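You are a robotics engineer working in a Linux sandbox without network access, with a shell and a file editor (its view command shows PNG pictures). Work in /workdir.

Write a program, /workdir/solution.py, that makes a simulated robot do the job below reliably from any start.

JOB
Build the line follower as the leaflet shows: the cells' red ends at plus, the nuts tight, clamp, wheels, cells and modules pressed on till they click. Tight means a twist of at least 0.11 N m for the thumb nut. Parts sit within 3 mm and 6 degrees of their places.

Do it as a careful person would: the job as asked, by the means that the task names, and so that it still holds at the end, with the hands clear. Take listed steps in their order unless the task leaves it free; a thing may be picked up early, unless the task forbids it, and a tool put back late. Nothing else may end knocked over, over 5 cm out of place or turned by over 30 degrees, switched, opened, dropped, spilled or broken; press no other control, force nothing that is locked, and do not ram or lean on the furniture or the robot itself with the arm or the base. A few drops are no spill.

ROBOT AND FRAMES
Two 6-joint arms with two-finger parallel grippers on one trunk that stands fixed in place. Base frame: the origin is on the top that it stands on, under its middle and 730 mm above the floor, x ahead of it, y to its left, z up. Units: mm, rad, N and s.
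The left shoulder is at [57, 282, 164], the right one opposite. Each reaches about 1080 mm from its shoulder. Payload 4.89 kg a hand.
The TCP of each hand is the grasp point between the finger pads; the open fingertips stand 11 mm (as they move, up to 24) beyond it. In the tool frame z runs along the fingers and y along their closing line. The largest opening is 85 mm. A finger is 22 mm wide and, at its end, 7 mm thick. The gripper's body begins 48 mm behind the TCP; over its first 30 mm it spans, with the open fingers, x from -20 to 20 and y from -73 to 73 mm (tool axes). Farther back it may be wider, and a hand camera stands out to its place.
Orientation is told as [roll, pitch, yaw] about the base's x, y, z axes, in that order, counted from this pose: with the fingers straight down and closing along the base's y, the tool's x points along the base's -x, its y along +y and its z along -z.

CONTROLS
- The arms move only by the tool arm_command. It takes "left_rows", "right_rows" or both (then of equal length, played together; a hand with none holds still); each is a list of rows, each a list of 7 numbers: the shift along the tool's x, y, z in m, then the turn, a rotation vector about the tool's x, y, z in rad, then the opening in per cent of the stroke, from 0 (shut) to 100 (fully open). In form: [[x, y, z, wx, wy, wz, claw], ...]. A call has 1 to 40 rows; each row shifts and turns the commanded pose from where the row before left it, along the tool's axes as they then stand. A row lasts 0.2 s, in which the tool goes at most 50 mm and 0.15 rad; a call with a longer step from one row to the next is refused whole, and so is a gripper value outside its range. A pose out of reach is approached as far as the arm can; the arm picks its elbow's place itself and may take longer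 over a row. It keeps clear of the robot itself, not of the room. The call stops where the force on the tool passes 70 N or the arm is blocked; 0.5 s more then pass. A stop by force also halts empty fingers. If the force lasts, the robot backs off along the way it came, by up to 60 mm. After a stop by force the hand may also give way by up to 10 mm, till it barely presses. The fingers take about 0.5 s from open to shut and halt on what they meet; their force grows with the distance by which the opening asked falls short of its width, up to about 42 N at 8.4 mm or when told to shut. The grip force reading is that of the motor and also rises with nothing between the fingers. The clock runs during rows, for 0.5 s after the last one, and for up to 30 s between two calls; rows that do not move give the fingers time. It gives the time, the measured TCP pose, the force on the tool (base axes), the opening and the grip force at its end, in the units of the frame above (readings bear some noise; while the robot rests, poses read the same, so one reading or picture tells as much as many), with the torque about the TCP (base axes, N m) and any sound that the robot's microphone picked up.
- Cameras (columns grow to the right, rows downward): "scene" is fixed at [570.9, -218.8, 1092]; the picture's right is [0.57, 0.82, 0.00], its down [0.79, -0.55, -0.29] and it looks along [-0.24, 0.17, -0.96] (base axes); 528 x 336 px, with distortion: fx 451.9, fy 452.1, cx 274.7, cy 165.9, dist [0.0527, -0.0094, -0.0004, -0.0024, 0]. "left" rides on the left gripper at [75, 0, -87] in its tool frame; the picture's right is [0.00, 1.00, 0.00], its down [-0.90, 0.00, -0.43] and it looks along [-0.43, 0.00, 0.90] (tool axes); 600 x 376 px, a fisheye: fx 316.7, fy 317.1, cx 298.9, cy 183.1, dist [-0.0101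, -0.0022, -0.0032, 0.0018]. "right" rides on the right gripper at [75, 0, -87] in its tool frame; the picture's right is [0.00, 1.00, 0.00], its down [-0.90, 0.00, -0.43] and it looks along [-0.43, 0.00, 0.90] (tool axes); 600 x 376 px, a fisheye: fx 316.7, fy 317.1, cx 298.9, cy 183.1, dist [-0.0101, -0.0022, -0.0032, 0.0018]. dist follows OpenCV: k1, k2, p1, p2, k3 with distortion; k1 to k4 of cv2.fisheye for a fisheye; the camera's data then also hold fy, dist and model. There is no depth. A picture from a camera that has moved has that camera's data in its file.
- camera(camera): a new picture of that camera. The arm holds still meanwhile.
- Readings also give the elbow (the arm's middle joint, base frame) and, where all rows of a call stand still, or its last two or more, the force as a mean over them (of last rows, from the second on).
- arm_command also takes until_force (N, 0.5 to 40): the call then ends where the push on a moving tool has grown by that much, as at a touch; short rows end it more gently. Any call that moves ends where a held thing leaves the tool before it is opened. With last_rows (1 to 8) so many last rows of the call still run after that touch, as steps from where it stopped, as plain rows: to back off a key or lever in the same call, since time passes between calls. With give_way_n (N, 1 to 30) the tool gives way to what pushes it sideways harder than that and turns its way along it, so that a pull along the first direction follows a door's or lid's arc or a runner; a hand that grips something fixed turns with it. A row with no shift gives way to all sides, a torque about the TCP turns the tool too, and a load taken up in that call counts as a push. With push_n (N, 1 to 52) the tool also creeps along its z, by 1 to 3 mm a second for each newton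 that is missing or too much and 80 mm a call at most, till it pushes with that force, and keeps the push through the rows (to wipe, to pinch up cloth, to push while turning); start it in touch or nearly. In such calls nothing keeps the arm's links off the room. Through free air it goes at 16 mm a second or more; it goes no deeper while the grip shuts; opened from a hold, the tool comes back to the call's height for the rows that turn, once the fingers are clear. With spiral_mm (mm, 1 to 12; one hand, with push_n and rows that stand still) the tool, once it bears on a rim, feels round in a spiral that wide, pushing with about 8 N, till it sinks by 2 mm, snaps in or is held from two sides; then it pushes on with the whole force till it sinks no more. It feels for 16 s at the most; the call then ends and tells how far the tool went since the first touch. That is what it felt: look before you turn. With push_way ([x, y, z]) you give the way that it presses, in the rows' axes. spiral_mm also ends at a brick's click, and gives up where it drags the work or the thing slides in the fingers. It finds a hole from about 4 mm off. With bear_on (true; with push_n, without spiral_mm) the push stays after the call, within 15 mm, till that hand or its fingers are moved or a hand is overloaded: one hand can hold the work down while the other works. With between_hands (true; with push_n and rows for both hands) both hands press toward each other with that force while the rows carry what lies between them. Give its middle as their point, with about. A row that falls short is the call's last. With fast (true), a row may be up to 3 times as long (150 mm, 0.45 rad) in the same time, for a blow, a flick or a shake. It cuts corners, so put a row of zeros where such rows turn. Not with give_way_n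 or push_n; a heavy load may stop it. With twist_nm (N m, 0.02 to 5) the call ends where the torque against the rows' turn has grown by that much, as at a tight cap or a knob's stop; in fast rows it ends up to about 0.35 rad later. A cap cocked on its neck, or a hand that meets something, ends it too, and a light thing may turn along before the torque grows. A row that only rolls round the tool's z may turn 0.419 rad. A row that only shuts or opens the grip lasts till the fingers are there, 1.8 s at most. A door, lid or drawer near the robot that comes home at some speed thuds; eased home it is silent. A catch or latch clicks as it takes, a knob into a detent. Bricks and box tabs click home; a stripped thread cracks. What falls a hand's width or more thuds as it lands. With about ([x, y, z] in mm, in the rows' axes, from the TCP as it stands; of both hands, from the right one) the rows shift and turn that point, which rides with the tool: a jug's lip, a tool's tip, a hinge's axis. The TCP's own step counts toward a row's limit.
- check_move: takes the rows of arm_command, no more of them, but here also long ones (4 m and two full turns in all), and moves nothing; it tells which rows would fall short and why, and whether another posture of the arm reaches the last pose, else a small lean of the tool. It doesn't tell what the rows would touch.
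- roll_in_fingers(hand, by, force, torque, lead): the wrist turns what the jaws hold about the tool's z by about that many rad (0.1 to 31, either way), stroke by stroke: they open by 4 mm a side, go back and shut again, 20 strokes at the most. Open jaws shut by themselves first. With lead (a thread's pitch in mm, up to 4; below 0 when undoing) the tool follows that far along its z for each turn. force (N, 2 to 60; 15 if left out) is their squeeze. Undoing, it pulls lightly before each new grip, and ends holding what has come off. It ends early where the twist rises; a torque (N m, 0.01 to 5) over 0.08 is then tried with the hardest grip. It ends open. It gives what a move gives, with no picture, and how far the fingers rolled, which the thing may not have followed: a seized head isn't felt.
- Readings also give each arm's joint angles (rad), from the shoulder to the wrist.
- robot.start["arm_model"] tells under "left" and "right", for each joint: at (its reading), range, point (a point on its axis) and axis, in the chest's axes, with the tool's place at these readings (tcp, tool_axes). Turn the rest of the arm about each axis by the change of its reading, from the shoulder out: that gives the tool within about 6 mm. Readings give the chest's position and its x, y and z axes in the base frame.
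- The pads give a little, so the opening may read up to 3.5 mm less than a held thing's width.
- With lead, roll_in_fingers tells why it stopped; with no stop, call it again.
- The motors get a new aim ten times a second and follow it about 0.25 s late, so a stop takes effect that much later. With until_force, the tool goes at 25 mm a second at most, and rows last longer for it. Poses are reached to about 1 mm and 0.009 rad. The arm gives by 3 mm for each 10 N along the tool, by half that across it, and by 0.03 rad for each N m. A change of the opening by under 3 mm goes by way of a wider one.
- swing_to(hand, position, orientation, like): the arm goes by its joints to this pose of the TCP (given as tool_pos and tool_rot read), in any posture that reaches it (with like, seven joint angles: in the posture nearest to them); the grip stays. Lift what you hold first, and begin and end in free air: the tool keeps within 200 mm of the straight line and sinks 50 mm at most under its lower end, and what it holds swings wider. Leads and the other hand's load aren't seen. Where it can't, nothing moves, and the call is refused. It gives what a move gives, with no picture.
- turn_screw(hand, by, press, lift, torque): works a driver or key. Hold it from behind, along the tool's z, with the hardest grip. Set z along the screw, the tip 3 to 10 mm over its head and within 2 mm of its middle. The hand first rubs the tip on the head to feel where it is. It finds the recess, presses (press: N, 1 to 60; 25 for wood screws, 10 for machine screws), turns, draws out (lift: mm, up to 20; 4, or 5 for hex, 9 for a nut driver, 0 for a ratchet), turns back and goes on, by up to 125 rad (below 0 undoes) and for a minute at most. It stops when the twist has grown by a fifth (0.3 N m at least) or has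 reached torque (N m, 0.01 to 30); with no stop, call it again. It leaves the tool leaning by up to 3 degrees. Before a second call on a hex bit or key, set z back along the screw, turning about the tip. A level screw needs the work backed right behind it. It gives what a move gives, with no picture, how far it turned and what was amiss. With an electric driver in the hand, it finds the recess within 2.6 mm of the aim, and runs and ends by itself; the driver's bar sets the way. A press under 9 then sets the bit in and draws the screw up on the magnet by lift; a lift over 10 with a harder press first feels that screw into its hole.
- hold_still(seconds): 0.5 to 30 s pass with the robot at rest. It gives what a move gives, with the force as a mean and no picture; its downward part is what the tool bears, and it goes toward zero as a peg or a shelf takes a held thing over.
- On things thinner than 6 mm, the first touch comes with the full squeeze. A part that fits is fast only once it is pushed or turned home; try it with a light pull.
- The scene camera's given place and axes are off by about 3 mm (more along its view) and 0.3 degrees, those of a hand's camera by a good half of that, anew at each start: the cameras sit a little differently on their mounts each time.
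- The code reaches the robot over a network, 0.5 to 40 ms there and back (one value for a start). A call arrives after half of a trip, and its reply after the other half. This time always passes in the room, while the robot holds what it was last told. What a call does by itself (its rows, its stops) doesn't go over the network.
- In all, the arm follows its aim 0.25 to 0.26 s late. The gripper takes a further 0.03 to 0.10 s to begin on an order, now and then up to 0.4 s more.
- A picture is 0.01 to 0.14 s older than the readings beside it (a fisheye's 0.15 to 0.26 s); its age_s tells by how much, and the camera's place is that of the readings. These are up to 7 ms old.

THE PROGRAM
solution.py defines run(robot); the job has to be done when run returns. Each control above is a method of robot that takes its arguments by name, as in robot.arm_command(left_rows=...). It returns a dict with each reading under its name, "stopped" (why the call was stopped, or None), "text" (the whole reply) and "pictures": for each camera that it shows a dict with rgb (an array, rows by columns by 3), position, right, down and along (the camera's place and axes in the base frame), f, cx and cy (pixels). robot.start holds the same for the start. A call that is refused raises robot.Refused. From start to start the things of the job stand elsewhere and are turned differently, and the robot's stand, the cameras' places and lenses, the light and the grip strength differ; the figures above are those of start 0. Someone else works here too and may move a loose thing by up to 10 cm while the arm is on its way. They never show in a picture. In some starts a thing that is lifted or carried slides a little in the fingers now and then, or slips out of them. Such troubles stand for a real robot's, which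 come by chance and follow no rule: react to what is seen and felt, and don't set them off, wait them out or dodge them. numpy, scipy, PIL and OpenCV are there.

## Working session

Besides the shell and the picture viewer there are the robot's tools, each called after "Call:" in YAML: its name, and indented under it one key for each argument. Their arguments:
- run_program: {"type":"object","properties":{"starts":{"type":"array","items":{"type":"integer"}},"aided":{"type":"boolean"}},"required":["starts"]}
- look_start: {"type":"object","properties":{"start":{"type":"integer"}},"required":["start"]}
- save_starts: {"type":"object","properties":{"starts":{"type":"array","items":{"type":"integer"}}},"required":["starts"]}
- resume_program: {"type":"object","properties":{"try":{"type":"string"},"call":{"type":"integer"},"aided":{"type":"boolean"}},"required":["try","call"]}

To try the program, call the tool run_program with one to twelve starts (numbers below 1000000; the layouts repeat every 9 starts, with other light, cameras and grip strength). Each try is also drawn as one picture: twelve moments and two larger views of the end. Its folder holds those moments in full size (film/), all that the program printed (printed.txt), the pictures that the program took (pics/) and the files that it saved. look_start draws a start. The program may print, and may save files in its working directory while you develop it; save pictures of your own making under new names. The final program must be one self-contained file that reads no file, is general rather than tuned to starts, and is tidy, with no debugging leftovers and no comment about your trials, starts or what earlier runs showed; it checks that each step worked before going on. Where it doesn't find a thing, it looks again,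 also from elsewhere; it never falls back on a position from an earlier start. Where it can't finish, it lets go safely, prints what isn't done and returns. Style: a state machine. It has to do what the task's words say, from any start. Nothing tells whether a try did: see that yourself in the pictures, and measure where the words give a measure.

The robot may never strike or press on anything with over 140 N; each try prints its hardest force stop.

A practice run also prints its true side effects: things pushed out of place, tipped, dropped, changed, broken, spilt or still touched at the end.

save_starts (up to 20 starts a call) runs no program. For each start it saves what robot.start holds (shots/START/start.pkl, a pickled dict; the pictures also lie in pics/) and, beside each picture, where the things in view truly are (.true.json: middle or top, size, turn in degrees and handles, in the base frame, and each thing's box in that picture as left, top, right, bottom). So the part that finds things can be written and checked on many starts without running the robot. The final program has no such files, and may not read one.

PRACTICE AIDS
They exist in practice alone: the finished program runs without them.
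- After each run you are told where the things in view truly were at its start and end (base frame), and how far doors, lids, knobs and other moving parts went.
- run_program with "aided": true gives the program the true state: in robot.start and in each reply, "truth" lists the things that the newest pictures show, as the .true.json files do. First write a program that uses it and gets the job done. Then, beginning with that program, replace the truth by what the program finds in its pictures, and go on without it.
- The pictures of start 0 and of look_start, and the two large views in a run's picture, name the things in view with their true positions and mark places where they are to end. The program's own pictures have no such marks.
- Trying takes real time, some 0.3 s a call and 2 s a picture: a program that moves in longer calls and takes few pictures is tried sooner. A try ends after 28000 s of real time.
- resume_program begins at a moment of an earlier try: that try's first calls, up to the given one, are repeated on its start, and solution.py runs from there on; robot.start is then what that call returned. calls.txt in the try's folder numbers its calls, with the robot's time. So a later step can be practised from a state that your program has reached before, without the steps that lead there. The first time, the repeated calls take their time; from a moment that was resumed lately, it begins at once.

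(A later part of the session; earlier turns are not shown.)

```bash
cd /workdir && cat src/d_kit.py
```

```text
# ------------------------------------------------------------------------------------------------
# The kit. The chassis' frame lies in the middle of its plate's top, y to the rear, x to the side
# of the plus contacts. Each part's frame lies in its middle.
# ------------------------------------------------------------------------------------------------

# Each paint: its colour beside the tray's blue, its darkest shade, and its glare.
PAINTS = [((85, 150, 195), 0.3, 12), ((19, 26, 33), 0.4, 115), ((162, 186, 194), 0.5, 50), ((127, 153, 173), 0.35, 120),
          ((175, 168, 5), 0.12, 130), ((25, 112, 60), 0.55, 150), ((48, 167, 86), 0.3, 60), ((29, 70, 150), 0.42, 140),
          ((154, 35, 32), 0.42, 100), ((22, 156, 163), 0.42, 125), ((109, 133, 153), 0.27, 45), ((118, 122, 80), 0.35, 40),
          ((52, 92, 124), 0.5, 170)]
TRAY_BLUE, BLACK, WHITE, STEEL, YELLOW, GREEN, LIME, BLUE, RED, TEAL, GREY, BRASS, MIRROR, UNKNOWN = range(14)
BOTH = (-1, 1)
PLATE_HEIGHT, FLOOR = 28.6, -19.6
STUDS = [(-34, 82.3), (34, 82.3), (-34, -65.7), (34, -65.7)]
CRADLES = (-13.8, -44.8)


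@dataclass
class Grip:
    """Where the pads may hold a part, how far beyond that point the fingertips must reach, and how much more helps."""
    point: tuple
    axis: np.ndarray
    width: float
    depth: float
    spare: float = 0.0
    cost: float = 0.0


@dataclass(eq=False)
class Kind:
    """A kind of part. It looks the same when turned about round_axis or by a half turn about a flip axis.

    It is packed on one of its first few sides. A shiny part has another look when it lies."""
    name: str
    shape: Shape
    grips: tuple = ()
    round_axis: np.ndarray = None
    flips: tuple = ()
    sides: int = 1
    lying: Shape = None


@dataclass(eq=False)
class Thing:
    """A stray has fallen, and may lie askew or on top of something."""
    kind: Kind
    pose: np.ndarray
    stray: bool = False

    @property
    def place(self):
        return self.pose[:3, 3]

    @property
    def look(self):
        return self.kind.lying if self.kind.lying and abs(self.pose[2, 2]) < 0.7 else self.kind.shape


@dataclass(eq=False)
class Seat:
    """A part's place on the chassis and the way into it.

    The part engages so many mm ahead of its place. It is home at the click of a push, or else within its slack."""
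    name: str
    kind: Kind
    pose: np.ndarray
    engage: float
    push: float = 0.0
    way: tuple = (0, 0, -1)
    slack: float = 2.0


TRAY = Kind("tray", Shape(
    [box((3.5, -1, FLOOR - 4.5), (750, 316, 9), TRAY_BLUE)]
    + [box((k * x, y, FLOOR / 2 - 0.75), (w, d, -FLOOR - 1.5), GREY)
       for k in BOTH for x, y, w, d in ((49.6, -17.2, 5.7, 58.6), (30, 96.6, 19.6, 5.7), (37.8, -96.3, 13, 5.7))]))

CHASSIS = Kind("chassis", Shape(
    [box((0, 0, -2), (91, 184.1, 4), RED), box((0, -84.45, 3.65), (25.8, 4.6, 7.3), BLACK)]
    + [rod(2, (x, y, 23), 4.8, 46, UNKNOWN) for x, y in STUDS]
    + [solid for k in BOTH for solid in (
        rod(2, (k * 10, 38.3, 10.7), 10.5, 21.4, RED), rod(2, (k * 10, 38.3, 26), 5.6, 8.6, RED),
        *[box((k * 31.5 + j * 11.3, 38.8, 2.8), (3.3, 67.6, 5.6), RED) for j in BOTH],
        *[box((k * 31.5, 38.8 + j * 32.2, 2.8), (19.3, 3.3, 5.6), RED) for j in BOTH])]
    + [solid for y in CRADLES for solid in (
        box((0, y, 0.75), (67, 7.5, 1.5), BLACK),
        box((-35.4, y, 8.4), (4.3, 15.8, 16.8), BLACK), box((35.4, y, 8.4), (4.3, 15.8, 16.8), WHITE),
        *[box((k * 24, y + j * 11.1, 6), (5.7, 2.8, 12), BLACK) for k in BOTH for j in BOTH])]))

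MOTOR = Kind("motor", Shape(
    bevelled((0, 11.5, 0), (18.7, 37, 22), 1.5, YELLOW)
    + bevelled((0, -28.6, 0), (18.7, 3.2, 22), 1.2, BLACK)
    + [rod(1, (0, -17, 0), 18.2, 20, STEEL), rod(0, (-12.1, 19, 0), 8, 5.4, YELLOW), rod(0, (-19.2, 19, 0), 5.4, 9, WHITE)]),
    (Grip((0, -19, 0), X, 18.8, 0, 3), Grip((0, 0, 0), Y, 61, 0, 3, 25), Grip((0, 0, 0), Z, 22, 0, 3, 10)), sides=2)

CLAMP = Kind("clamp", Shape(
    [box((0, 0, 0), (80, 18, 10), LIME)] + [rod(2, (k * 10, 0, 0), 6.1, 10.1, UNKNOWN) for k in BOTH]),
    (Grip((0, 0, 0), Y, 18, -1, 3), Grip((0, 0, 0), Z, 10, 0, 3, 10), Grip((0, 0, 0), X, 80, -3, 0, 30)), flips=(Z,))

WHEEL = Kind("wheel", Shape(
    [rod(0, (0, 0, 0), 54.4, 17.5, BLACK, 43), rod(0, (0, 0, 0), 55.8, 6, BLACK, 44), rod(0, (2, 0, 0), 45, 13, YELLOW),
     rod(0, (8.75, 0, 0), 43.1, 0.4, STEEL), rod(0, (8.75, 0, 0), 6, 0.6, BLACK)]),
    (Grip((-3, 0, 0), Y, 55.6, 3.5, 1), Grip((0, 0, 0), Y, 55.6, 3.5, 0, 5)), round_axis=X)

SENSOR = Kind("line sensor", Shape(
    [box((0, 0, 5.7), (56, 24, 1.6), GREEN), box((0, 5, -0.8), (56, 14, 11.4), BLACK),
     box((0, -7, -0.8), (56, 10, 11.4), GREEN)]
    + [rod(2, (x, -7.5, 6.5), 3.6, 0.2, WHITE) for x in (-22, -11, 0, 11, 22)]),
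    (Grip((0, 0, 0), Y, 24, 0, 3), Grip((0, 0, 0), X, 56, 0, 3, 20), Grip((0, 0, 0), Z, 13, 0, 3, 10)))

CELL = Kind("cell", Shape(
    [rod(0, (-4.7, 0, 0), 17.9, 53, TEAL), rod(0, (26.5, 0, 0), 17.9, 9.4, RED), rod(0, (0, 0, 0), 8.4, 65, STEEL)]),
    (Grip((0, 0, 0), Y, 18.4, 2.5, 1),), round_axis=X)

TUBES = [Shape([rod(2, (0, 0, 0), 13.6, 35.8, side), rod(2, (0, 0, 0), 13.4, 36, ends), rod(2, (0, 0, 0), 5.2, 36.2, BLACK)])
         for side, ends in ((MIRROR, STEEL), (STEEL, MIRROR))]
PILLAR = Kind("pillar", TUBES[0], (Grip((0, 0, 9), Y, 13.6, 2, 3), Grip((0, 0, 0), Z, 36, 0, 3, 20)),
              round_axis=Z, flips=(X,), lying=TUBES[1])

DECK = Kind("top deck", Shape(
    [box((0, 0, -5.5), (52, 148, 4), WHITE), box((0, 0, 2), (13.7, 35.8, 11), BLACK),
     box((0, 60, -0.25), (13.5, 7.5, 6.5), BLACK), box((0, -69, -0.25), (21.5, 5.8, 6.5), BLACK)]
    + [box((0, k * 74, -5.5), (90, 20, 4), WHITE) for k in BOTH]
    + [rod(2, (k * 34, j * 74, -5.5), 5.9, 4.1, UNKNOWN) for k in BOTH for j in BOTH]),
    (Grip((0, 0, 2), Y, 36, -1, 3), Grip((0, 0, 2), X, 13.7, -1, 3, 2), Grip((0, 0, -5.5), X, 52, -0.5, 0, 30)))

NUT = Kind("thumb nut", Shape(
    [rod(2, (0, 0, 1.5), 22.3, 9.5, BLACK), rod(2, (0, 0, 0), 16, 13.6, BLACK), rod(2, (0, 0, -6.8), 8.4, 0.4, BRASS, 4.2)]),
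    (Grip((0, 0, 1.5), Y, 22.4, -1, 2),), round_axis=Z)

SONAR = Kind("sonar", Shape(
    [box((0, 0, -10.4), (39.7, 15.4, 10.2), BLACK), box((0, 4, 6), (43.2, 2.7, 22.6), BLUE)]
    + [rod(1, (k * 12.5, -1.5, 6.7), *size) for k in BOTH for size in ((15.8, 11, STEEL), (12, 11.2, BLACK))]),
    (Grip((0, -1, 3), Y, 13.5, 2, 3), Grip((0, 0, -3), X, 43.6, 0, 3, 30)))

DRIVER = Kind("motor driver", Shape(
    [box((0, 0, -5.3), (27.6, 19.7, 9.4), BLACK), box((0, 0, 0.2), (27.6, 19.7, 1.6), RED),
     box((0, 0, 5.25), (15.9, 12.5, 8.5), BLACK)]),
    (Grip((0, 0, -4.5), Y, 19.8, -1, 3), Grip((0, 0, -4.5), X, 27.6, -1, 3, 10)), flips=(Z,))

CONTROLLER = Kind("controller", Shape(
    [box((0, 0, -4.3), (39.8, 57.6, 13.4), BLACK), box((0, 0, 3.2), (39.8, 57.6, 1.6), BLUE),
     box((0, 23.5, 7.5), (10.8, 9, 7), STEEL), box((0, -6.6, 4.7), (12.2, 12.2, 1.4), BLACK)]
    + [box((k * 17, -4.2, 6.15), (2.8, 39.5, 4.3), BLACK) for k in BOTH]),
    (Grip((0, 0, -3.5), X, 40.2, 0, 3), Grip((0, 0, -3.5), Y, 58, 0, 3, 20)))

# The leaflet's steps, in their order.
SEATS = [
    Seat("first motor", MOTOR, shift(-31.5, 38.8, 10.6), 5.6),
    Seat("second motor", MOTOR, shift(31.5, 38.8, 10.6) @ turn(Y, 180), 5.6),
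    Seat("clamp", CLAMP, shift(0, 38.3, 27), 8.5, 20),
    Seat("first wheel", WHEEL, shift(-55.3, 57.8, 10.8), 9.5, 12, (1, 0, 0)),
    Seat("second wheel", WHEEL, shift(55.3, 57.8, 10.7) @ turn(Z, 180), 9.5, 12, (-1, 0, 0)),
    Seat("line sensor", SENSOR, shift(0, -89.7, 6.5), 7.3, 20),
    *[Seat(f"cell {i + 1}", CELL, shift(0, y, 10.6), 15, 20) for i, y in enumerate(CRADLES)],
    *[Seat(f"pillar {i + 1}", PILLAR, shift(x, y, 18), 46, slack=25) for i, (x, y) in enumerate(STUDS)],
    Seat("top deck", DECK, shift(0, 8.3, 43.5), 10),
    *[Seat(f"thumb nut {i + 1}", NUT, shift(*STUDS[k], 47), 7, slack=5.3) for i, k in enumerate((0, 3, 1, 2))],
    Seat("sonar", SONAR, shift(0, -60.7, 55.5), 6.5, 20),
    Seat("motor driver", DRIVER, shift(0, 68.3, 50), 6.5, 20),
    Seat("controller", CONTROLLER, shift(0, 8.3, 51), 11, 20),
]
KINDS = list(dict.fromkeys(seat.kind for seat in SEATS))


# ------------------------------------------------------------------------------------------------
# The hand, in the tool's frame
# ------------------------------------------------------------------------------------------------

def fingertip(width):
    """How far the fingertips stand beyond the TCP at this opening."""
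    return np.sqrt(57.5 ** 2 - (width / 2 - 5.7) ** 2) - 33.3


def bar(a, b, thick, wide, spacing):
    """Points on the skin of a bar from a to b in the y-z plane."""
    a, b = np.r_[0, a], np.r_[0, b]
    axes = [X * wide / 2, unit(np.cross(X, b - a)) * thick / 2, (b - a) / 2]
    steps = [np.linspace(-1, 1, int(2 * np.linalg.norm(v) / spacing) + 2) for v in axes]
    grid = np.stack(np.meshgrid(*steps), -1).reshape(-1, 3)
    return (a + b) / 2 + grid[np.abs(grid).max(1) == 1] @ np.array(axes)


@functools.lru_cache(maxsize=None)
def hand_pieces(width):
    """The hand's pieces as points, each with the room that it needs; the fingers' pieces come first."""
    h, t = width / 2, fingertip(width)
    crank = (55 + 7 * width / STROKE, -64 - 23 * width / STROKE)
    finger = [((h + 3.5, t), (h + 3.5, t - 37.5), 7, 22, 3.5, 1.2), ((h + 10, t - 8), (h + 10, t - 44), 6, 16, 4, 0.3),
              ((h + 7.5, t - 39), (13, -77), 13, 39, 6, 3), ((h + 4, t - 43), (h + 31, t - 52), 14, 24, 6, 3),
              ((h + 25.5, t - 46), crank, 14, 24, 6, 3)]
    pieces = [(bar(*piece[:5]) * [1, k, 1], piece[5]) for piece in finger for k in BOTH]
    return pieces + [(bar((0, -50), (0, -78), 90, 40, 10), 4), (bar((0, -78), (0, -105), 135, 76, 14), 7),
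                     (bar((0, -105), (0, -290), 90, 90, 25), 12), (bar((0, -75), (0, -120), 55, 55, 14) + 70 * X, 7)]


@functools.lru_cache(maxsize=None)
def hand_points(width):
    pieces = hand_pieces(width)
    return np.concatenate([p for p, _ in pieces]), np.concatenate([np.full(len(p), room) for p, room in pieces])
```

```bash
cd /workdir && cat src/e_vision.py
```

```text
# ------------------------------------------------------------------------------------------------
# Seeing: the shapes are compared with the pictures by their paints and their edges.
# ------------------------------------------------------------------------------------------------

def bluish(rgb):
    r, g, b = np.moveaxis(rgb + 4, -1, 0)
    return (b > 1.35 * r) & (g > 1.2 * r) & (b > g) & (b < 1.7 * g) & (g > 50)


def colour_bins(rgb):
    return tuple(np.moveaxis((np.sqrt(np.clip(rgb, 0, 255) / 256) * 40).astype(int), -1, 0))


def colour_odds(samples):
    """For each colour, its log likelihood among these samples."""
    table = np.zeros((40, 40, 40), np.float32)
    np.add.at(table, colour_bins(samples), 40 ** 3 / max(len(samples), 5000))
    return np.log(np.minimum(gaussian_filter(table, 0.8), 100) + 0.7)


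def paint_odds(light):
    """For each colour, the log likelihood of each paint in this light. A mirror may show the red chassis too."""
    random, n, tables = np.random.default_rng(0), 5000, []
    for k, (colour, dark, glare) in enumerate(PAINTS):
        if k == MIRROR:
            colour = colour + np.maximum(random.uniform(-1, 1, (n, 1)), 0) * np.subtract(PAINTS[RED][0], colour)
        seen = colour * random.uniform(dark, 1.25, (n, 1)) * random.normal(1, 0.05, (n, 3))
        seen += glare * np.array([0.87, 1, 1.06]) * random.uniform(0, 1, (n, 1)) ** 3
        tables.append(colour_odds(seen * light + random.normal(0, 3, (n, 3))))
    return np.stack(tables + [np.full_like(tables[0], 1.9)], -1)


def trace(eye, rays, things):
    """Depth, paint and thing that each ray meets."""
    depth, paint, owner = np.full(len(rays), np.inf), np.full(len(rays), UNKNOWN), np.full(len(rays), -1)
    for k, thing in enumerate(things):
        shape, start, local = thing.look, apply(inverse(thing.pose), eye), rays @ thing.pose[:3, :3]
        to_middle = shape.middle - start
        near = np.flatnonzero(to_middle @ to_middle - (local @ to_middle) ** 2 < shape.reach ** 2)
        if len(near):
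            hit, hit_paint = shape.cast(start, local[near])
            first = hit < depth[near]
            depth[near[first]], paint[near[first]], owner[near[first]] = hit[first], hit_paint[first], k
    return depth, paint, owner


# Points on a shape's edges, where each was found and how surely, and how plain it should have been.
Edges = collections.namedtuple("Edges", "sample points pixels normals weights plain")


class Sight(View):
    """A hand camera's picture, with the part of it that the fingers leave clear and the odds of each paint.

    Its pose follows from the tool's and from the camera's mounting on the hand."""

    def __init__(self, data, tool, width, mounting, things):
        super().__init__(data)
        self.tool = tool
        self.remount(mounting)
        hidden = np.zeros(self.rgb.shape[:2], np.uint8)
        for points, _ in hand_pieces(round(width))[:10]:
            cv2.fillConvexPoly(hidden, cv2.convexHull(self.project(apply(tool, points)).astype(np.int32)), 1)
        hidden[-22:] = 1
        self.clear = cv2.dilate(hidden, np.ones((5, 5), np.uint8)) == 0
        grid = self.grid(8)
        colours = self.at(self.rgb, grid)
        blue = bluish(colours) & self.at(self.clear, grid)
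        on_tray = blue & (trace(self.eye, self.rays(grid).reshape(-1, 3), things)[1].reshape(blue.shape) == TRAY_BLUE)
        chosen = next((colours[m] for m in (on_tray, blue) if m.sum() > 30), np.array([PAINTS[TRAY_BLUE][0]]))
        chosen = chosen[chosen.sum(1) >= np.percentile(chosen.sum(1), 30)]
        self.light = np.median(chosen, 0) / PAINTS[TRAY_BLUE][0]
        self.odds = paint_odds(self.light)[colour_bins(self.rgb)]

    def remount(self, mounting):
        self.pose = self.tool @ mounting

    def grid(self, step):
        return np.stack(np.meshgrid(*[np.arange(0.0, n, step) for n in self.size]), -1)

    def at(self, image, pixels, *more):
        x, y = np.moveaxis(np.clip(np.rint(pixels), 0, self.size - 1).astype(int), -1, 0)
        return image[(y, x, *more)]

    def sees(self, pixels, border=4):
        return self.shows(pixels, border) & self.at(self.clear, pixels)

    def face(self, thing, count=400):
        """Points spread evenly over the thing's image, their paints, and the pixels that each stands for."""
        outline = self.project(apply(thing.pose, thing.kind.shape.skin[::7]))
        low, high = outline.min(0) - 2, outline.max(0) + 2
        step = max(np.sqrt(np.prod(high - low) / count), 0.8)
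        grid = np.stack(np.meshgrid(*[np.arange(a, b, step) for a, b in zip(low, high)]), -1).reshape(-1, 2)
        rays = self.rays(grid)
        depth, paint, owner = trace(self.eye, rays, [thing])
        return self.eye + rays[owner == 0] * depth[owner == 0, None], paint[owner == 0], step ** 2

    def edges(self, thing, others, search):
        """Finds the thing's edges within search pixels of where they should be."""
        shape, world = thing.kind.shape, [thing, *others]
        solid, place, tangent = shape.outline(apply(inverse(thing.pose), self.eye))
        points = apply(thing.pose, shape.points(solid, place))
        pixels, rays = self.project(points), points - self.eye
        keep = np.flatnonzero(self.sees(pixels, 6))
        keep = keep[trace(self.eye, unit(rays[keep]), world)[0] > np.linalg.norm(rays[keep], axis=1) - 0.4]
        along = unit(self.project(points[keep] + 0.1 * tangent[keep] @ thing.pose[:3, :3].T) - pixels[keep])
        normal = along[:, ::-1] * [1, -1]
        beside = pixels[keep, None] + normal[:, None] * np.array([-2.2, -0.6, 0.6, 2.2])[:, None]
        paint = trace(self.eye, self.rays(beside).reshape(-1, 3), world)[1].reshape(-1, 4)
        clean = (paint[:, 0] == paint[:, 1]) & (paint[:, 1] != paint[:, 2]) & (paint[:, 2] == paint[:, 3])
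        clean &= self.sees(beside).all(1)
        keep, along, normal, paint = keep[clean], along[clean], normal[clean], paint[clean]
        if not len(keep):
            return Edges(np.zeros((0, 4)), points[keep], along, normal, np.zeros(0), np.zeros(0))
        offsets = np.arange(-search - 3, search + 3.01, 0.25)
        line = pixels[keep, None] + normal[:, None] * offsets[:, None]
        profile = sum(self.sample(line + along[:, None] * k) for k in (-1, 0, 1)) / 3
        slope = np.linalg.norm(profile[:, 14:-8] - profile[:, 8:-14], axis=2)
        side = np.clip(self.at(self.odds, line, paint[:, :1]) - self.at(self.odds, line, paint[:, 3:]), -2, 2)
        n = len(offsets) - 24
        fits = sum(side[:, 12 - k:][:, :n] - side[:, 12 + k:][:, :n] for k in (5, 8, 11)) / 12
        offsets, rows = offsets[12:-12], np.arange(len(keep))
        peak = (slope[:, 1:-1] >= slope[:, 2:]) & (slope[:, 1:-1] > slope[:, :-2]) & self.sees(line[:, 12:-12])
        merit = peak * np.sqrt(slope[:, 1:-1]) * np.maximum(fits, 0) * np.exp(-0.5 * (offsets / search) ** 2)
        best = merit.argmax(1)
        a, b, c = (slope[rows, best + k] for k in range(3))
        offset = offsets[best] + 0.25 * np.clip(0.5 * (a - c) / (a - 2 * b + c - 1e-9), -1, 1)
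        weight = (merit[rows, best] > 0) * np.clip((b - 8) / 30, 0, 1) * np.clip(2 * fits[rows, best], 0, 1)
        return Edges(np.c_[solid, place][keep], points[keep], pixels[keep] + normal * offset[:, None], normal, weight,
                     np.where((paint >= MIRROR).any(1), 0.3, 1))

    def misfit(self, points, pixels, normals):
        """How far the points lie off their edges, and how that changes as each point moves."""
        off = ((self.project(points + 0.01 * np.vstack([np.zeros(3), np.eye(3)])[:, None]) - pixels) * normals).sum(2)
        return off[0], (off[1:] - off[0]).T / 0.01


def refine(group, sights, others, doubt, axes=np.eye(3), searches=(4, 2.5, 1.5), mounting=None):
    """Moves the group as one body until its edges lie on those in the pictures.

    doubt tells how far off it may be, in mm and degrees about the given axes. With a mounting, the camera's
    place on the hand is fitted too, and returned."""
    start, told, size = group[0].pose, mounting, 6 if mounting is None else 12
    frame = np.kron(np.eye(2), axes)
    prior = np.diag(np.r_[np.zeros(6), np.repeat([1 / 4, 1 / 0.008], 3) ** 2][:size])
    prior[:6, :6] = frame @ np.diag((np.array(doubt, float) * np.repeat([1, np.pi / 180], 3)) ** -2) @ frame.T
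    if group[0].kind.round_axis is not None:
        axle = start[:3, :3] @ group[0].kind.round_axis
        prior[3:6, 3:6] += 1e7 * np.outer(axle, axle)
    for search in searches:
        found, origin = [], group[0].pose
        for sight in sights:
            edges = [sight.edges(thing, [t for t in group + others if t is not thing], search) for thing in group]
            found.append([np.concatenate([e[k] for e in edges]) for k in range(1, 5)])
        for scale in (search / 2, search / 3, search / 4, search / 4):
            error = np.r_[gap(start, group[0].pose), [] if mounting is None else gap(np.eye(4), inverse(told) @ mounting)]
            A, b = prior.copy(), -prior @ error
            for sight, (points, pixels, normals, weights) in zip(sights, found):
                points = apply(group[0].pose @ inverse(origin), points)
                off, pull = sight.misfit(points, pixels, normals)
                J = np.c_[pull, np.cross(points - group[0].place, pull),
                          -pull @ sight.pose[:3, :3], -np.cross(points - sight.eye, pull) @ sight.pose[:3, :3]][:, :size]
                weighted = J.T * weights / (1 + (off / scale) ** 2)
                A, b = A + weighted @ J, b - weighted @ off
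            step = np.linalg.solve(A, b)
            change = nudged(group[0].pose, step[:6]) @ inverse(group[0].pose)
            for thing in group:
                thing.pose = change @ thing.pose
            if mounting is not None:
                mounting = mounting @ nudged(np.eye(4), step[6:])
                for sight in sights:
                    sight.remount(mounting)
    return mounting


@dataclass
class Rating:
    """How well a thing fits a picture: the shares of it in view, in the right paint and with its edges found."""
    seen: float
    paint: float
    edges: float
    gain: float

    @property
    def good(self):
        return self.gain > 0 and self.paint > 0.6 and self.edges > 0.5

    @property
    def absent(self):
        return self.seen > 0.3 and self.gain < 0 and (self.edges < 0.3 or self.paint < 0.15)


def rate(thing, sight, others):
    points, paint, area = sight.face(thing, 900)
    pixels, rays = sight.project(points), points - sight.eye
    depth, behind, _ = trace(sight.eye, unit(rays), others)
    seen = sight.sees(pixels) & (depth > np.linalg.norm(rays, axis=1) - 0.5)
    if seen.sum() < 10:
        return Rating(0, 0, 0, 0)
    odds, rows = sight.at(sight.odds, pixels[seen]), np.arange(seen.sum())
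    own = odds[rows, paint[seen]]
    edges = sight.edges(thing, others, 2)
    close = (np.abs(sight.misfit(edges.points, edges.pixels, edges.normals)[0]) < 1.2) & (edges.weights > 0.05)
    return Rating(seen.mean(), np.mean(own > np.minimum(odds.max(1) - 2, 1.5)), close @ edges.plain / (edges.plain.sum() + 3),
                  np.clip(own - odds[rows, behind[seen]], -3 * (paint[seen] != MIRROR), 3).sum() * area)


def edge_field(sight, blur):
    """The edges of a picture as vectors with doubled angles, so that the sign of the contrast drops out."""
    image = cv2.GaussianBlur(np.sqrt(sight.rgb), (0, 0), 0.7)
    square = ((np.gradient(image, axis=1) + 1j * np.gradient(image, axis=0)) ** 2).sum(2)
    field = sight.clear * square / (np.abs(square) ** 0.75 + 0.15)
    return cv2.GaussianBlur(np.dstack([field.real, field.imag]).astype(np.float32), (0, 0), blur)


class Imprint:
    """How a part shows between the fingers before it is lifted; later pictures tell how it has slid since."""

    def __init__(self, sight, part, pivot):
        self.pose, self.pivot = part.pose, apply(part.pose, pivot)
        pixels = sight.grid(1)
        rays = sight.rays(pixels)
        depth = trace(sight.eye, rays.reshape(-1, 3), [Thing(part.kind, sight.tool @ part.pose)])[0].reshape(sight.clear.shape)
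        depth = np.where(np.isfinite(depth), depth, cv2.erode(np.minimum(depth, 1e4), np.ones((7, 7))))
        strength = np.linalg.norm(edge_field(sight, 0.5), axis=2) * (depth < 1e4)
        chosen = np.flatnonzero(strength > 0.3 * np.percentile(strength[strength > 0], 95))
        chosen = np.unravel_index(np.random.default_rng(0).permutation(chosen)[:700], strength.shape)
        self.points = apply(inverse(sight.tool), sight.eye + rays[chosen] * depth[chosen][:, None]) - self.pivot
        self.vectors = edge_field(sight, 0.5)[chosen]

    def compare(self, sight, may_tilt):
        """The part's pose in the tool's frame. A slide counts only if it fits the picture clearly better than none."""
        down = unit(-sight.tool[2, :3] * [1, 0, 1])
        camera = inverse(sight.pose) @ sight.tool

        def motion(drop, side, tilt):
            return pose(self.pivot + drop * down + side * np.cross(Y, down)) @ turn(Y, tilt)

        def agreement(field, slides, count):
            local = np.array([apply(camera @ motion(*slide), self.points[:count]) for slide in slides])
            seen = cv2.remap(field, sight.pixels(local).astype(np.float32), None, cv2.INTER_LINEAR)
            fit = (seen * self.vectors[:count]).sum((1, 2)) / (self.vectors[:count] ** 2).sum()
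            return fit * (1 - 0.03 * np.sqrt((slides / [15, 1.5, 5]) ** 2 + 0.01).sum(1) ** 0.8)

        def polished(slide):
            for size in (0.7, 0.7, 0.7, 0.35, 0.35, 0.35, 0.15, 0.15):
                trials = slide + combinations((0, -1, 1), (0, -1, 1), (0, -2, 2)) * size
                fits = agreement(field, trials, None)
                slide = trials[fits.argmax()]
            return fits.max() - 0.01, slide

        field, drops = edge_field(sight, 0.5), combinations(np.arange(0, 20, 0.25), (0, -0.3, 0.3), [0])
        fits = agreement(field, drops, None)
        results = [(max(*fits[:3], 0.43) + 0.07, drops[0]), (fits.max(), drops[fits.argmax()])]
        if may_tilt:
            slides = combinations(np.arange(-3, 20, 1.5), np.arange(-6, 7, 1.5), np.arange(-32, 33, 4))
            results += map(polished, [drops[0], *slides[np.argsort(-agreement(edge_field(sight, 1.6), slides, 200))[:8]]])
        note("imprint", "%.2f" % max(fits[:3]), *["%.2f" % r[0] for r in results[1:2] + sorted(results[2:], key=lambda r: r[0])[-1:]])
        return motion(*max(results, key=lambda result: result[0])[1]) @ pose(-self.pivot) @ self.pose
```

```bash
cd /workdir && cat src/f_search.py
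```

```text
# ------------------------------------------------------------------------------------------------
# Finding parts that lie about
# ------------------------------------------------------------------------------------------------


def lowest(kind, T):
    return apply(T, kind.shape.skin)[:, 2].min()


def grounded(kind, T, ground):
    return moved(T, Z * (ground - lowest(kind, T)))


@functools.lru_cache(maxsize=None)
def likenesses(kind, spins=16):
    """The turns of a part that leave it looking the same."""
    turns = [np.eye(4)] + [turn(axis, 180) for axis in kind.flips]
    if kind.round_axis is None:
        return turns
    return [T @ turn(kind.round_axis, 360 * k / spins) for T in turns for k in range(spins)]


def offset(kind, A, B):
    """The least step that takes a part from A to where it looks as at B."""
    return min((gap(A, B @ S) for S in likenesses(kind, 90)), key=lambda step: np.linalg.norm(step[3:]))


@functools.lru_cache(maxsize=None)
def rests(kind):
    """The ways a part can lie on a level surface at height 0, upright first."""
    found = []
    for T in (np.eye(4), turn(Y, 180), turn(X, 90), turn(X, -90), turn(Y, 90), turn(Y, -90)):
        if not any(np.allclose((T @ S)[2], known[2] * [1, 1, 1, 0]) for S in likenesses(kind, 4) for known in found):
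            found.append(grounded(kind, T, 0))
    return found


def levelled(kind, T):
    """The nearest pose in which a side of the part is level; its top stays in place."""
    T = max((T @ S for S in likenesses(kind, 90)), key=lambda T: np.abs(T[2, :3]).max())
    k = np.abs(T[2, :3]).argmax()
    up = T[:3, k] * np.sign(T[2, k])
    return nudged(T, np.r_[(up - Z) * kind.shape.high[k], unit(np.cross(up, Z)) * np.radians(angle_between(up, Z))])


def headings(kind, rest, step):
    """The turns about the vertical that tell apart."""
    if kind.round_axis is not None and abs(rest[2, :3] @ kind.round_axis) > 0.9:
        return [0]
    twin = any(np.allclose(turn(Z, 180) @ rest, rest @ S) for S in likenesses(kind, 4))
    return np.arange(0, 180 if twin else 360, step)


def refine_at_rest(thing, sight, others, ground, searches):
    """Fits a part that lies on the ground. Upright parts stand flat; others, and wheels in their chocks, may lean."""
    flat = (abs(thing.pose[2, 2]) > 0.97 or thing.kind is CELL) and thing.kind is not WHEEL
    sway = 0.02 if flat else 1.5
    for search in searches:
        thing.pose = grounded(thing.kind, thing.pose, ground)
        refine([thing], [sight], others, (8, 8, 0.02, sway, sway, 20), searches=(search,))


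class Search:
    """Looks in one picture for parts on the tray that the known things do not explain."""

    def __init__(self, sight, known, ground):
        self.sight, self.known, self.ground = sight, list(known), ground
        grid, kernel = sight.grid(2), np.ones((3, 3), np.uint8)
        depth, paint, owner = (a.reshape(grid.shape[:2]) for a in trace(sight.eye, sight.rays(grid).reshape(-1, 3), known))
        self.depth = cv2.resize(np.minimum(depth, 1e4), sight.clear.shape[::-1], interpolation=cv2.INTER_NEAREST)
        possible = np.stack([cv2.dilate((paint == k).astype(np.uint8), kernel) for k in range(UNKNOWN + 1)], -1)
        rgb, odds, clear = sight.rgb[::2, ::2], sight.odds[::2, ::2], sight.clear[::2, ::2]
        backdrop = colour_odds(rgb[clear & (owner < 0)])[colour_bins(rgb)] * cv2.dilate((owner < 0).astype(np.uint8), kernel)
        expected = np.where(possible, odds, -9).max(2).astype(np.float32)
        expected = np.where(backdrop > 0, np.maximum(expected, backdrop), expected)
        on_tray = cv2.erode(((owner == 0) & (paint == TRAY_BLUE)).astype(np.uint8), kernel, iterations=2) > 0
        foreign = cv2.morphologyEx((clear & on_tray & (expected < 1.5)).astype(np.uint8), cv2.MORPH_CLOSE, kernel)
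        self.foreign = cv2.morphologyEx(foreign, cv2.MORPH_OPEN, kernel)
        self.inside = cv2.erode(clear.astype(np.uint8), kernel, borderValue=0) > 0
        self.gain = np.clip(sight.odds - cv2.resize(expected, sight.clear.shape[::-1])[..., None], -3, 3)
        self.gain *= (sight.clear & sight.shows(sight.grid(1), 0))[..., None]

    def spots(self):
        """The pixels of each patch of foreign colour that shows whole, the largest first."""
        count, labels = cv2.connectedComponents(self.foreign)
        spots = [np.argwhere(labels == k)[:, ::-1] * 2.0 for k in range(1, count) if self.inside[labels == k].all()]
        return sorted((spot for spot in spots if 4 * len(spot) > 50 * self.scale(spot) ** 2), key=len, reverse=True)

    def scale(self, spot):
        """The pixels that a millimetre takes up at this spot."""
        return self.sight.focal[0] / np.linalg.norm(self.sight.on_level(spot.mean(0), self.ground + 10) - self.sight.eye)

    def plausible(self, kind, spot):
        """Whether the spot's size and colours suit this kind; of a shiny part only an end may stand out."""
        odds, shape = self.sight.at(self.sight.odds, spot), kind.shape
        matching = odds[:, np.setdiff1d(shape.paint, UNKNOWN)].max(1) > np.minimum(odds.max(1) - 1.5, 1.5)
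        narrow, long = np.sort(np.array(cv2.minAreaRect(spot.astype(np.float32))[1]) + 2) / self.scale(spot)
        thin, wide, length = np.sort(shape.high - shape.low)
        return (matching.mean() > 0.55 and 0.55 * (thin if MIRROR in shape.paint else length) < long < 2.6 * shape.reach + 4
                and 0.55 * thin < narrow < 1.3 * np.hypot(thin, wide) + 8)

    def slide(self, kind, T, span):
        """The best place within span pixels for a part that is turned like T: its gain and its pose."""
        sight, steps = self.sight, np.unique(np.rint(np.linspace(-span, span, 15)).astype(int))
        points, paint, area = sight.face(Thing(kind, T), 220)
        x, y = (np.clip(a[:, None] + steps, 0, n - 1) for a, n in zip(np.rint(sight.project(points)).astype(int).T, sight.size))
        gain = self.gain[y[:, None], x[:, :, None], paint[:, None, None]].sum(0) * area
        by = steps[list(np.unravel_index(gain.argmax(), gain.shape))]
        return gain.max(), pose(sight.on_level(sight.project(T[:3, 3]) + by, T[2, 3]), T[:3, :3])

    def match(self, kind, rest, spot):
        """The best poses near the spot for a part that lies this way, with their gains."""
        centre = self.sight.on_level(spot.mean(0), self.ground + rest[2, 3])
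        reach = kind.shape.reach * self.scale(spot)
        span = 0.3 * reach + max(reach - np.linalg.norm(np.ptp(spot, axis=0)) / 2, 0)
        coarse = [self.slide(kind, pose(centre) @ turn(Z, heading) @ pose(R=rest[:3, :3]), span)
                  for heading in headings(kind, rest, 15)]
        coarse.sort(key=lambda pair: -pair[0])
        other_way = [pair for pair in coarse if np.abs(pair[1] - coarse[0][1])[:3, :3].max() > 0.7]
        return [max((self.slide(kind, nudged(T, np.r_[0, 0, 0, Z * a]), span / 6) for a in (-0.09, 0, 0.09)),
                    key=lambda pair: pair[0]) for _, T in coarse[:1] + other_way[:1]]

    def identify(self, spot, kinds, fallen):
        """The part that explains the spot best, or None."""
        guesses = []
        for kind in (kind for kind in kinds if self.plausible(kind, spot)):
            for side, rest in enumerate(rests(kind)[:6 if fallen else kind.sides]):
                likely = 1 if side < kind.sides else 0.85
                guesses += [(gain * likely, likely, Thing(kind, T)) for gain, T in self.match(kind, rest, spot)]
        guesses.sort(key=lambda guess: -guess[0])
        best, most = None, 0
        for gain, likely, thing in guesses[:6]:
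            if gain > max(0, 0.7 * guesses[0][0]):
                refine_at_rest(thing, self.sight, self.known, self.ground, (5, 3, 1.5))
                rating = rate(thing, self.sight, self.known)
                merit = likely * rating.gain * (0.5 + rating.edges)
                if rating.good and rating.seen > 0.8 and merit > most and self.covered(spot, thing) > 0.5:
                    best, most = thing, merit
        return best

    def covered(self, spot, thing):
        return np.mean(trace(self.sight.eye, self.sight.rays(spot), [thing])[2] == 0)

    def parts(self, kinds, fallen):
        found = []
        for spot in self.spots():
            if sum(self.covered(spot, thing) for thing in found) < 0.4:
                thing = self.identify(spot, kinds, fallen)
                if thing:
                    found.append(thing), self.known.append(thing)
        return found


@functools.lru_cache(maxsize=None)
def aspects(kind):
    """Directions all round a part; for each, points that show from there, their paints and the area of one."""
    shape, steps, k = kind.shape, np.linspace(-1, 1, 61), np.arange(200)
    height = (k + 0.5) / 100 - 1
    directions = np.c_[np.sqrt(1 - height ** 2)[:, None] * np.c_[np.cos(2.4 * k), np.sin(2.4 * k)], height]
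    found = []
    for direction in directions:
        eye, across = shape.middle + 250 * direction, np.linalg.svd(direction[None])[2][1:]
        rays = unit(shape.middle + shape.reach * combinations(steps, steps) @ across - eye)
        depth, paint = shape.cast(eye, rays)
        hits = np.flatnonzero(np.isfinite(depth))
        chosen = hits[np.linspace(0, len(hits) - 1, 97).astype(int)]
        found.append((eye + rays[chosen] * depth[chosen, None], paint[chosen], len(hits) * (shape.reach / 30) ** 2 / 97))
    return directions, *map(np.array, zip(*found))


class Hunt:
    """Looks in several pictures for one part that may lie any way, on or beside other things."""

    def __init__(self, kind, sights, known, ground):
        self.kind, self.sights, self.known, self.random = kind, sights, known, np.random.default_rng(0)
        self.searches = [Search(sight, known, ground) for sight in sights]

    @staticmethod
    def lookup(search, image, points, *paints):
        """The image's values where these points show, and zero for hidden ones."""
        sight, pixels = search.sight, search.sight.project(points)
        shown = sight.shows(pixels) & (np.linalg.norm(points - sight.eye, axis=-1) < sight.at(search.depth, pixels) + 1)
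        return sight.at(image, pixels, *paints) * shown

    def seeds(self, area, length, width):
        """The points round this pose at which the pictures best agree on the part's paints."""
        shape, paints = self.kind.shape, np.setdiff1d(self.kind.shape.paint, UNKNOWN)
        points = combinations(np.arange(-length, length, 4), np.arange(-width, width, 4), np.arange(4, 110, 4) - area[2, 3])
        points, seeds = apply(area, points), []
        votes = sum(self.lookup(search, gaussian_filter(search.gain[..., paints].max(2), shape.reach / 5), points)
                    for search in self.searches)
        for _ in range(3):
            seeds.append(points[votes.argmax()])
            votes[np.linalg.norm(points - seeds[-1], axis=1) < shape.reach + 8] = -np.inf
        return seeds

    def gains(self, places, turns):
        directions, points, paints, areas = aspects(self.kind)
        total = 0
        for search in self.searches:
            k = (np.einsum("ni,nij->nj", search.sight.eye - places, turns) @ directions.T).argmax(1)
            shown = points[k] @ turns.transpose(0, 2, 1) + places[:, None]
            total += areas[k] * self.lookup(search, search.gain, shown, paints[k]).sum(1)
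        return total

    def climb(self, places, turns, keep):
        """Improves the best of these poses by ever smaller random steps; the best comes first."""
        best = np.argsort(-self.gains(places, turns))[:keep]
        places, turns, rows = places[best], turns[best], np.arange(keep)
        for size in 0.3 * 0.82 ** np.arange(14):
            steps = self.random.normal(0, size, (keep, 24, 6)) * (np.arange(24) > 0)[:, None]
            places = (places[:, None] + steps[..., :3] * (4 + self.kind.shape.reach / 3)).reshape(-1, 3)
            turns = Rotation.from_rotvec(steps[..., 3:].reshape(-1, 3)).as_matrix() @ np.repeat(turns, 24, 0)
            gains = self.gains(places, turns)
            best = 24 * rows + gains.reshape(keep, 24).argmax(1)
            best = best[np.argsort(-gains[best])]
            places, turns = places[best], turns[best]
        return places, turns

    def guesses(self, seed):
        """Likely poses at the seed: the best of many random ones, and that one turned onto its other sides."""
        shape, turns = self.kind.shape, Rotation.random(4000, self.random).as_matrix()
        inside = 0.7 * self.random.uniform(shape.low, shape.high, (4000, 3))
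        places, turns = self.climb(seed - np.einsum("nij,nj->ni", turns, inside), turns, 30)
        return zip(*self.climb(np.tile(places[0], (24, 1)), turns[0] @ Rotation.create_group("O").as_matrix(), 24))

    def judged(self, guess, sway, likely):
        """The part fitted to the edges near this guess, and its merit, which is zero for a poor fit.

        A pose counts for less where it sinks into other things, and a little more where it is upright."""
        thing = Thing(self.kind, guess, stray=True)
        refine([thing], self.sights, self.known, (6, 6, 6, sway, sway, 15), searches=(5, 3, 2, 1.5))
        ratings = [rate(thing, sight, self.known) for sight in self.sights]
        edges = sum(rating.edges * rating.seen for rating in ratings) / (sum(rating.seen for rating in ratings) + 0.1)
        skin = apply(thing.pose, self.kind.shape.skin)
        sunk = any(other.kind.shape.touches(apply(inverse(other.pose), skin), np.full(len(skin), -1.5)) for other in self.known)
        likely *= (0.8 if sunk else 1) * (1.05 if thing.pose[2, 2] > 0.9 else 1)
        note("  hunt", thing, likely * sum(rating.gain for rating in ratings), "%.2f" % edges)
        return thing, (edges > 0.5) * edges * likely * max(sum(rating.gain for rating in ratings), 0)

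    def find(self, place, hint):
        """The part near this place or at the hinted pose, or None. The hint and level poses are the likelier ones."""
        seeds = self.seeds(pose(place), 130, 130) + [hint[:3, 3] + 5 * Z]
        note("seeds", *seeds)
        poses = np.array([pose(*guess) for seed in seeds for guess in self.guesses(seed)])
        gains, distinct = self.gains(poses[:, :3, 3], poses[:, :3, :3]), []
        for T in poses[np.argsort(-gains)][:np.sum(gains > gains.max() / 2)]:
            if all(np.linalg.norm(offset(self.kind, T, other) * [1, 1, 1, 10, 10, 10]) > 5 for other in distinct):
                distinct.append(T)
        resting = [thing.pose for search in self.searches for thing in search.parts([self.kind], True)]
        level = [levelled(self.kind, T) for T in resting[:2] + distinct[:4]]
        guesses = [(hint, 0.05, 1.4)] + [(T, 0.05, 1.2) for T in level] + [(T, 15, 1) for T in [hint] + resting + distinct[:8]]
        thing, merit = max((self.judged(*guess) for guess in guesses), key=lambda pair: pair[1])
        return thing if merit else None


def red_plates(view):
    """Where a red plate of the chassis' size shows on blue, as poses that may be half a turn off."""
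    r, g, b = np.moveaxis(view.rgb, -1, 0)
    red = cv2.morphologyEx(((r > 1.7 * g) & (r > 1.7 * b) & (r > 50)).astype(np.uint8), cv2.MORPH_OPEN, np.ones((2, 2)))
    count, labels = cv2.connectedComponents(cv2.morphologyEx(red, cv2.MORPH_CLOSE, np.ones((11, 11))))
    found = []
    for k in np.flatnonzero(np.bincount(labels.ravel(), minlength=count)[1:] > 300) + 1:
        patch = (labels == k).astype(np.uint8)
        points = view.on_level(np.argwhere(patch)[:, ::-1].astype(float), PLATE_HEIGHT)[:, :2]
        centre, (wide, long), heading = cv2.minAreaRect(points.astype(np.float32))
        round_it = bluish(view.rgb)[cv2.dilate(patch, np.ones((21, 21))) > patch].mean()
        if 65 < min(wide, long) < 150 < max(wide, long) < 250 and round_it > 0.25:
            found.append((round_it, shift(*centre, PLATE_HEIGHT) @ turn(Z, heading + 90 * (wide > long))))
    return [T for _, T in sorted(found, key=lambda pair: -pair[0])]
```

```bash
cd /workdir && cat src/g_plan.py
```

```text
# ------------------------------------------------------------------------------------------------
# Planning: poses of the hand that are in reach and keep clear of things
# ------------------------------------------------------------------------------------------------

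HOVER, SAG = 55.0, 7.0


class Bench:
    """What is known to stand on the table. Nests are where the parts lay at first."""

    def __init__(self, place):
        self.tray, self.chassis = Thing(TRAY, place), Thing(CHASSIS, place)
        self.fitted, self.loose, self.nests = {}, [], []

    @property
    def assembly(self):
        return [self.chassis, *self.fitted.values()]

    @property
    def ground(self):
        return self.tray.place[2] + FLOOR

    def wanted(self, kind):
        return sum(seat.kind is kind and seat not in self.fitted for seat in SEATS)

    def astray(self, thing):
        return thing.stray or all(np.linalg.norm(nest.place - thing.place) > 10 for nest in self.nests)

    def missing(self):
        return [kind for kind in KINDS if sum(thing.kind is kind for thing in self.loose) < self.wanted(kind)]

    def vacant(self, kind, R, random):
        """A pose on the tray for a part that is turned like this: near the chassis, with room, and off the chocks."""
        chocks = [nest for nest in self.nests if nest.kind in (WHEEL, CELL)]
        low, high = self.bounds(self.assembly + self.loose + chocks)[:, :, :2]
        own = self.bounds([Thing(kind, pose(self.tray.place, R))])[:, :, :2]
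        spots = combinations(range(-330, 331, 10), range(-140, 121, 10))
        near, far = spots + own[0].min(0), spots + own[1].max(0)
        room = np.linalg.norm(np.maximum(np.maximum(low - far[:, None], near[:, None] - high), 0), axis=2).min(1)
        edge = (TRAY.shape.half[0, :2] - np.maximum(-near, far)).min(1)
        merit = np.minimum(np.minimum(room, 40), 2 * edge) - 0.03 * np.linalg.norm(spots, axis=1) + random.uniform(0, 4, len(spots))
        return grounded(kind, pose(apply(self.tray.pose, [*spots[merit.argmax()], 0]), R), self.ground)

    def things(self, *but):
        return [thing for thing in (self.tray, *self.assembly, *self.loose) if thing not in but]

    def under_leaflet(self, points):
        """How much higher the points would have to be to keep clear of the leaflet behind the tray."""
        local = apply(inverse(self.tray.pose), points)
        return ((local[:, 1] - 175) / 0.45 - local[:, 2] + 1e3 * np.minimum(local[:, 1] - 160, 0)).max()

    def bounds(self, things):
        """The lower and upper corners of boxes round all solids, in the tray's frame."""
        corners = []
        for thing in things:
            T, shape = inverse(self.tray.pose) @ thing.pose, thing.kind.shape
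            centre, half = apply(T, shape.centre), shape.half @ np.abs(T[:3, :3]).T
            corners.append(np.stack([centre - half, centre + half]))
        return np.concatenate(corners, 1)


def lean(T):
    return np.degrees(np.arccos(np.clip(-T[..., 2, 2], -1, 1)))


def backed(tool, distance):
    return tool @ shift(z=-distance)


@functools.lru_cache(maxsize=None)
def holds(kind):
    """The ways to hold a part: the grip, the tool's pose in the part's frame, and a cost.

    To tip a part over, the hand comes at a slant and may hold it near a corner of the pads."""
    found, tipping = [], combinations(combinations((0, 90, 180, 270), (35, 45, 55)).sum(1), [0], (-7, -3.5, 3.5, 7))
    for grip, side in itertools.product(kind.grips, BOTH if kind.round_axis is None else [1]):
        plain = combinations(range(0, 360, 10), {0, grip.spare / 2, grip.spare}, [0])
        for pitch, extra, aside in [*plain, *tipping]:
            y = side * grip.axis
            z = spin(y * np.radians(pitch)) @ np.roll(grip.axis, 1)
            place = grip.point + z * (grip.depth + extra - fingertip(grip.width)) + aside * np.cross(y, z)
            found.append((grip, pose(place, np.c_[np.cross(y, z), y, z]), grip.cost - extra + abs(aside)))
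    return found


@dataclass
class Plan:
    """How to take a part, and where it is to go: to a seat, into which it may have fallen, or else onto the tray."""
    thing: Thing
    origin: np.ndarray
    grip: Grip
    hold: np.ndarray
    opening: float
    goal: np.ndarray
    release: float
    seat: Seat = None
    fallen_in: bool = False


class Planner:
    """Taken things are still on the bench, but will be in the hand when it comes to placing."""

    def __init__(self, arm, bench, camera, setbacks, taken=()):
        self.arm, self.bench, self.camera, self.taken, self.placings = arm, bench, camera, taken, {}
        self.random, self.variety = np.random.default_rng(setbacks), 4 * setbacks

    def strain(self, T):
        """A cost for leaning the tool, for bringing the wrist close to the shoulder and for winding it up.

        After setbacks some chance is added, so that other ways get tried."""
        wrist = T[..., :3, 3] - 242 * T[..., :3, 2] - self.arm.chain.point[0]
        radius = np.hypot(wrist[..., 0], wrist[..., 1])
        winding = wrap(np.arctan2(-T[..., 1, 0], -T[..., 0, 0]) - np.arctan2(wrist[..., 1], wrist[..., 0]))
        cost = lean(T) ** 2 / 60 + 0.15 * np.maximum(300 - radius, 0) + 0.4 * winding ** 2
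        cost += self.random.uniform(0, self.variety, cost.shape)
        return np.where((radius > 255) & (lean(T) < 57), cost, np.inf)

    def free(self, tool, width, things):
        points, room = hand_points(round(width, 1))
        points = apply(tool, points)
        near = sorted(things, key=lambda thing: np.linalg.norm(thing.place - tool[:3, 3]))
        return self.bench.under_leaflet(points) < 0 < (points[:, 2] - room).min() and not any(
            thing.kind.shape.touches(apply(inverse(thing.pose), points), room)
            for thing in near if np.linalg.norm(thing.place - tool[:3, 3]) < thing.kind.shape.reach + 160)

    def viewpoint(self, target, distance, wish):
        """The pose, turned as nearly as wished, that has the target in the middle of the picture."""
        leans = [np.zeros(3)] + [spin(Z * k * np.pi / 4) @ X * a for k in range(8) for a in (0.2, 0.4, 0.6)]
        yaw, wished_lean = yaw_and_lean(wish)
        sight = self.camera[:3, 3] + distance * self.camera[:3, 2]
        turns = [wish] + [upright(yaw + k * np.pi / 6, lean) for k in range(12) for lean in leans + [wished_lean]]
        poses = np.array([pose(target - R @ sight, R) for R in turns])
        cost = 0.3 * self.strain(poses) + 30 * np.linalg.norm(poses[:, :3, :3] - wish, axis=(1, 2))
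        for i in np.argsort(cost)[:np.isfinite(cost).sum()]:
            T = poses[i]
            if self.rise(T, STROKE, None) <= 0 and self.arm.posture(T) is not None and self.arm.can_go(T):
                return T
        raise Trouble("no place to look from")

    def rise(self, tool, width, load):
        """How much higher the hand and its load would have to be to pass over everything."""
        bench, pieces = self.bench, hand_pieces(round(width))
        points = apply(tool, hand_points(round(width))[0])
        local, starts = apply(inverse(bench.tray.pose), points), np.cumsum([0] + [len(p) for p, _ in pieces[:-1]])
        own = np.stack([np.minimum.reduceat(local, starts), np.maximum.reduceat(local, starts)])
        if load:
            own = np.concatenate([own, bench.bounds([Thing(load.kind, moved(tool @ load.pose, -SAG * Z))])], 1)
        low, high = bench.bounds(bench.things())
        over = ((own[0, :, None, :2] < high[:, :2] + 14) & (own[1, :, None, :2] > low[:, :2] - 14)).all(2)
        rises = (high[:, 2] - own[0, :, None, 2])[over]
        return max(rises.max(initial=FLOOR - own[0, :, 2].min()) + 11, bench.under_leaflet(points))

    def above(self, tool):
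        """The pose, raised as far as the open hand needs to keep clear."""
        return moved(tool, Z * max(self.rise(tool, STROKE, None), 0))

    def route(self, goal, width, load=None):
        """Poses from where the hand is to the goal that pass low over everything."""
        arm, way = self.arm, [self.arm.aim]
        for corner in arm.sweep(arm.aim, arm.joints, goal):
            way += arm.line(way[-1], corner, 25)
        heights = np.array([T[2, 3] + max(self.rise(T, width, load), 0) for T in way])
        heights = np.max([heights, np.r_[heights[1:], 0], np.r_[0, heights[:-1]]], 0)
        heights = np.minimum(np.maximum.accumulate(heights), np.maximum.accumulate(heights[::-1])[::-1])
        return [moved(T, Z * (height - T[2, 3])) for T, height in zip(way, heights)] + [goal]

    def opening(self, tool, grip, thing, others, margins):
        """The first of the openings at which the hand can come to this part and leave it, or None."""
        if not self.free(tool, grip.width, others):
            return None
        for margin in margins:
            width = min(grip.width + margin, STROKE)
            if all(self.free(backed(tool, d), width, others + [thing]) for d in (0, 12, 30)):
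                return width
        return None

    def plan(self, things, goals, way=-Z):
        """The easiest way to bring one of these parts to one of the goals, or None."""
        kind, options = things[0].kind, []
        sources = [(thing, thing.pose @ turned) for thing in things for turned in likenesses(kind)]
        origins, goals = (np.array(a) for a in ([T for _, T in sources], [T @ S for T in goals for S in likenesses(kind)]))
        for grip, hold, cost in holds(kind):
            pick_cost, place_cost = self.strain(origins @ hold), self.strain(goals @ hold)
            options.append((cost + pick_cost.min() + place_cost.min(), grip, hold, pick_cost, place_cost))
        best, least = None, np.inf
        for bound, grip, hold, pick_cost, place_cost in sorted(options, key=lambda option: option[0]):
            if bound > least - 2:
                break
            place = self.cheapest(place_cost, lambda i: self.placing(Thing(kind, goals[i]), grip, hold, way))
            pick = place and self.cheapest(pick_cost, lambda i: self.picking(sources[i][0], grip, origins[i] @ hold))
            if pick:
                cost = bound - pick_cost.min() - place_cost.min() + pick[0] + place[0]
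                if cost < least:
                    thing, origin = sources[pick[1]]
                    least, best = cost, Plan(thing, origin, grip, hold, pick[2], goals[place[1]], place[2])
        return best

    def to_seat(self, things, seat):
        goal, way = self.bench.chassis.pose @ seat.pose, self.bench.chassis.pose[:3, :3] @ seat.way
        plan = self.plan(things, [goal], way)
        if plan:
            step = offset(seat.kind, plan.origin, goal)
            left, askew = step[:3] @ way, np.linalg.norm(step[3:])
            plan.seat, plan.fallen_in = seat, left < seat.engage and np.linalg.norm(step[:3] - left * way) < 2.5 and askew < 0.12
            plan.goal = moved(plan.origin, left * way) if plan.fallen_in else plan.goal
        return plan

    def aside(self, things, seat):
        """A move to a place and side on the tray from which the part gets to its seat in the fewest moves."""
        kind = seat.kind
        stations = [Thing(kind, self.bench.vacant(kind, (turn(Z, heading) @ rest)[:3, :3], self.random))
                    for rest in rests(kind) for heading in np.add(headings(kind, rest, 90), self.random.uniform(0, 90))]
        nearer = [station for station in stations if self.to_seat([station], seat)]
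        while nearer:
            goals, stations = [station.pose for station in nearer], [station for station in stations if station not in nearer]
            plan = self.plan(things, goals)
            if plan:
                return plan
            nearer = [station for station in stations if self.plan([station], goals)]
        return None

    @staticmethod
    def cheapest(costs, check):
        """The cost, index and opening of the cheapest choice that passes the check; narrow openings cost more."""
        for i in np.argsort(costs)[:min(np.isfinite(costs).sum(), 24)]:
            opening, penalty = check(i)
            if opening:
                return costs[i] + penalty, i, opening
        return None

    def picking(self, thing, grip, tool):
        opening = self.opening(tool, grip, thing, self.bench.things(thing), (18, 11, 6, 4))
        if opening and self.arm.can_work(backed(tool, HOVER), tool, moved(tool, 40 * Z)):
            return opening, 0.5 * (min(grip.width + 18, STROKE) - opening)
        return None, 0

    def placing(self, thing, grip, hold, way):
        tool, key = thing.pose @ hold, thing.pose.tobytes() + hold.tobytes()
        if key not in self.placings:
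            opening = self.opening(tool, grip, thing, self.bench.things(*self.taken), (5, 3.6))
            self.placings[key] = opening and self.arm.can_work(moved(tool, 60 * Z - 15 * way), tool, backed(tool, HOVER)) and opening
        return self.placings[key], 0
```

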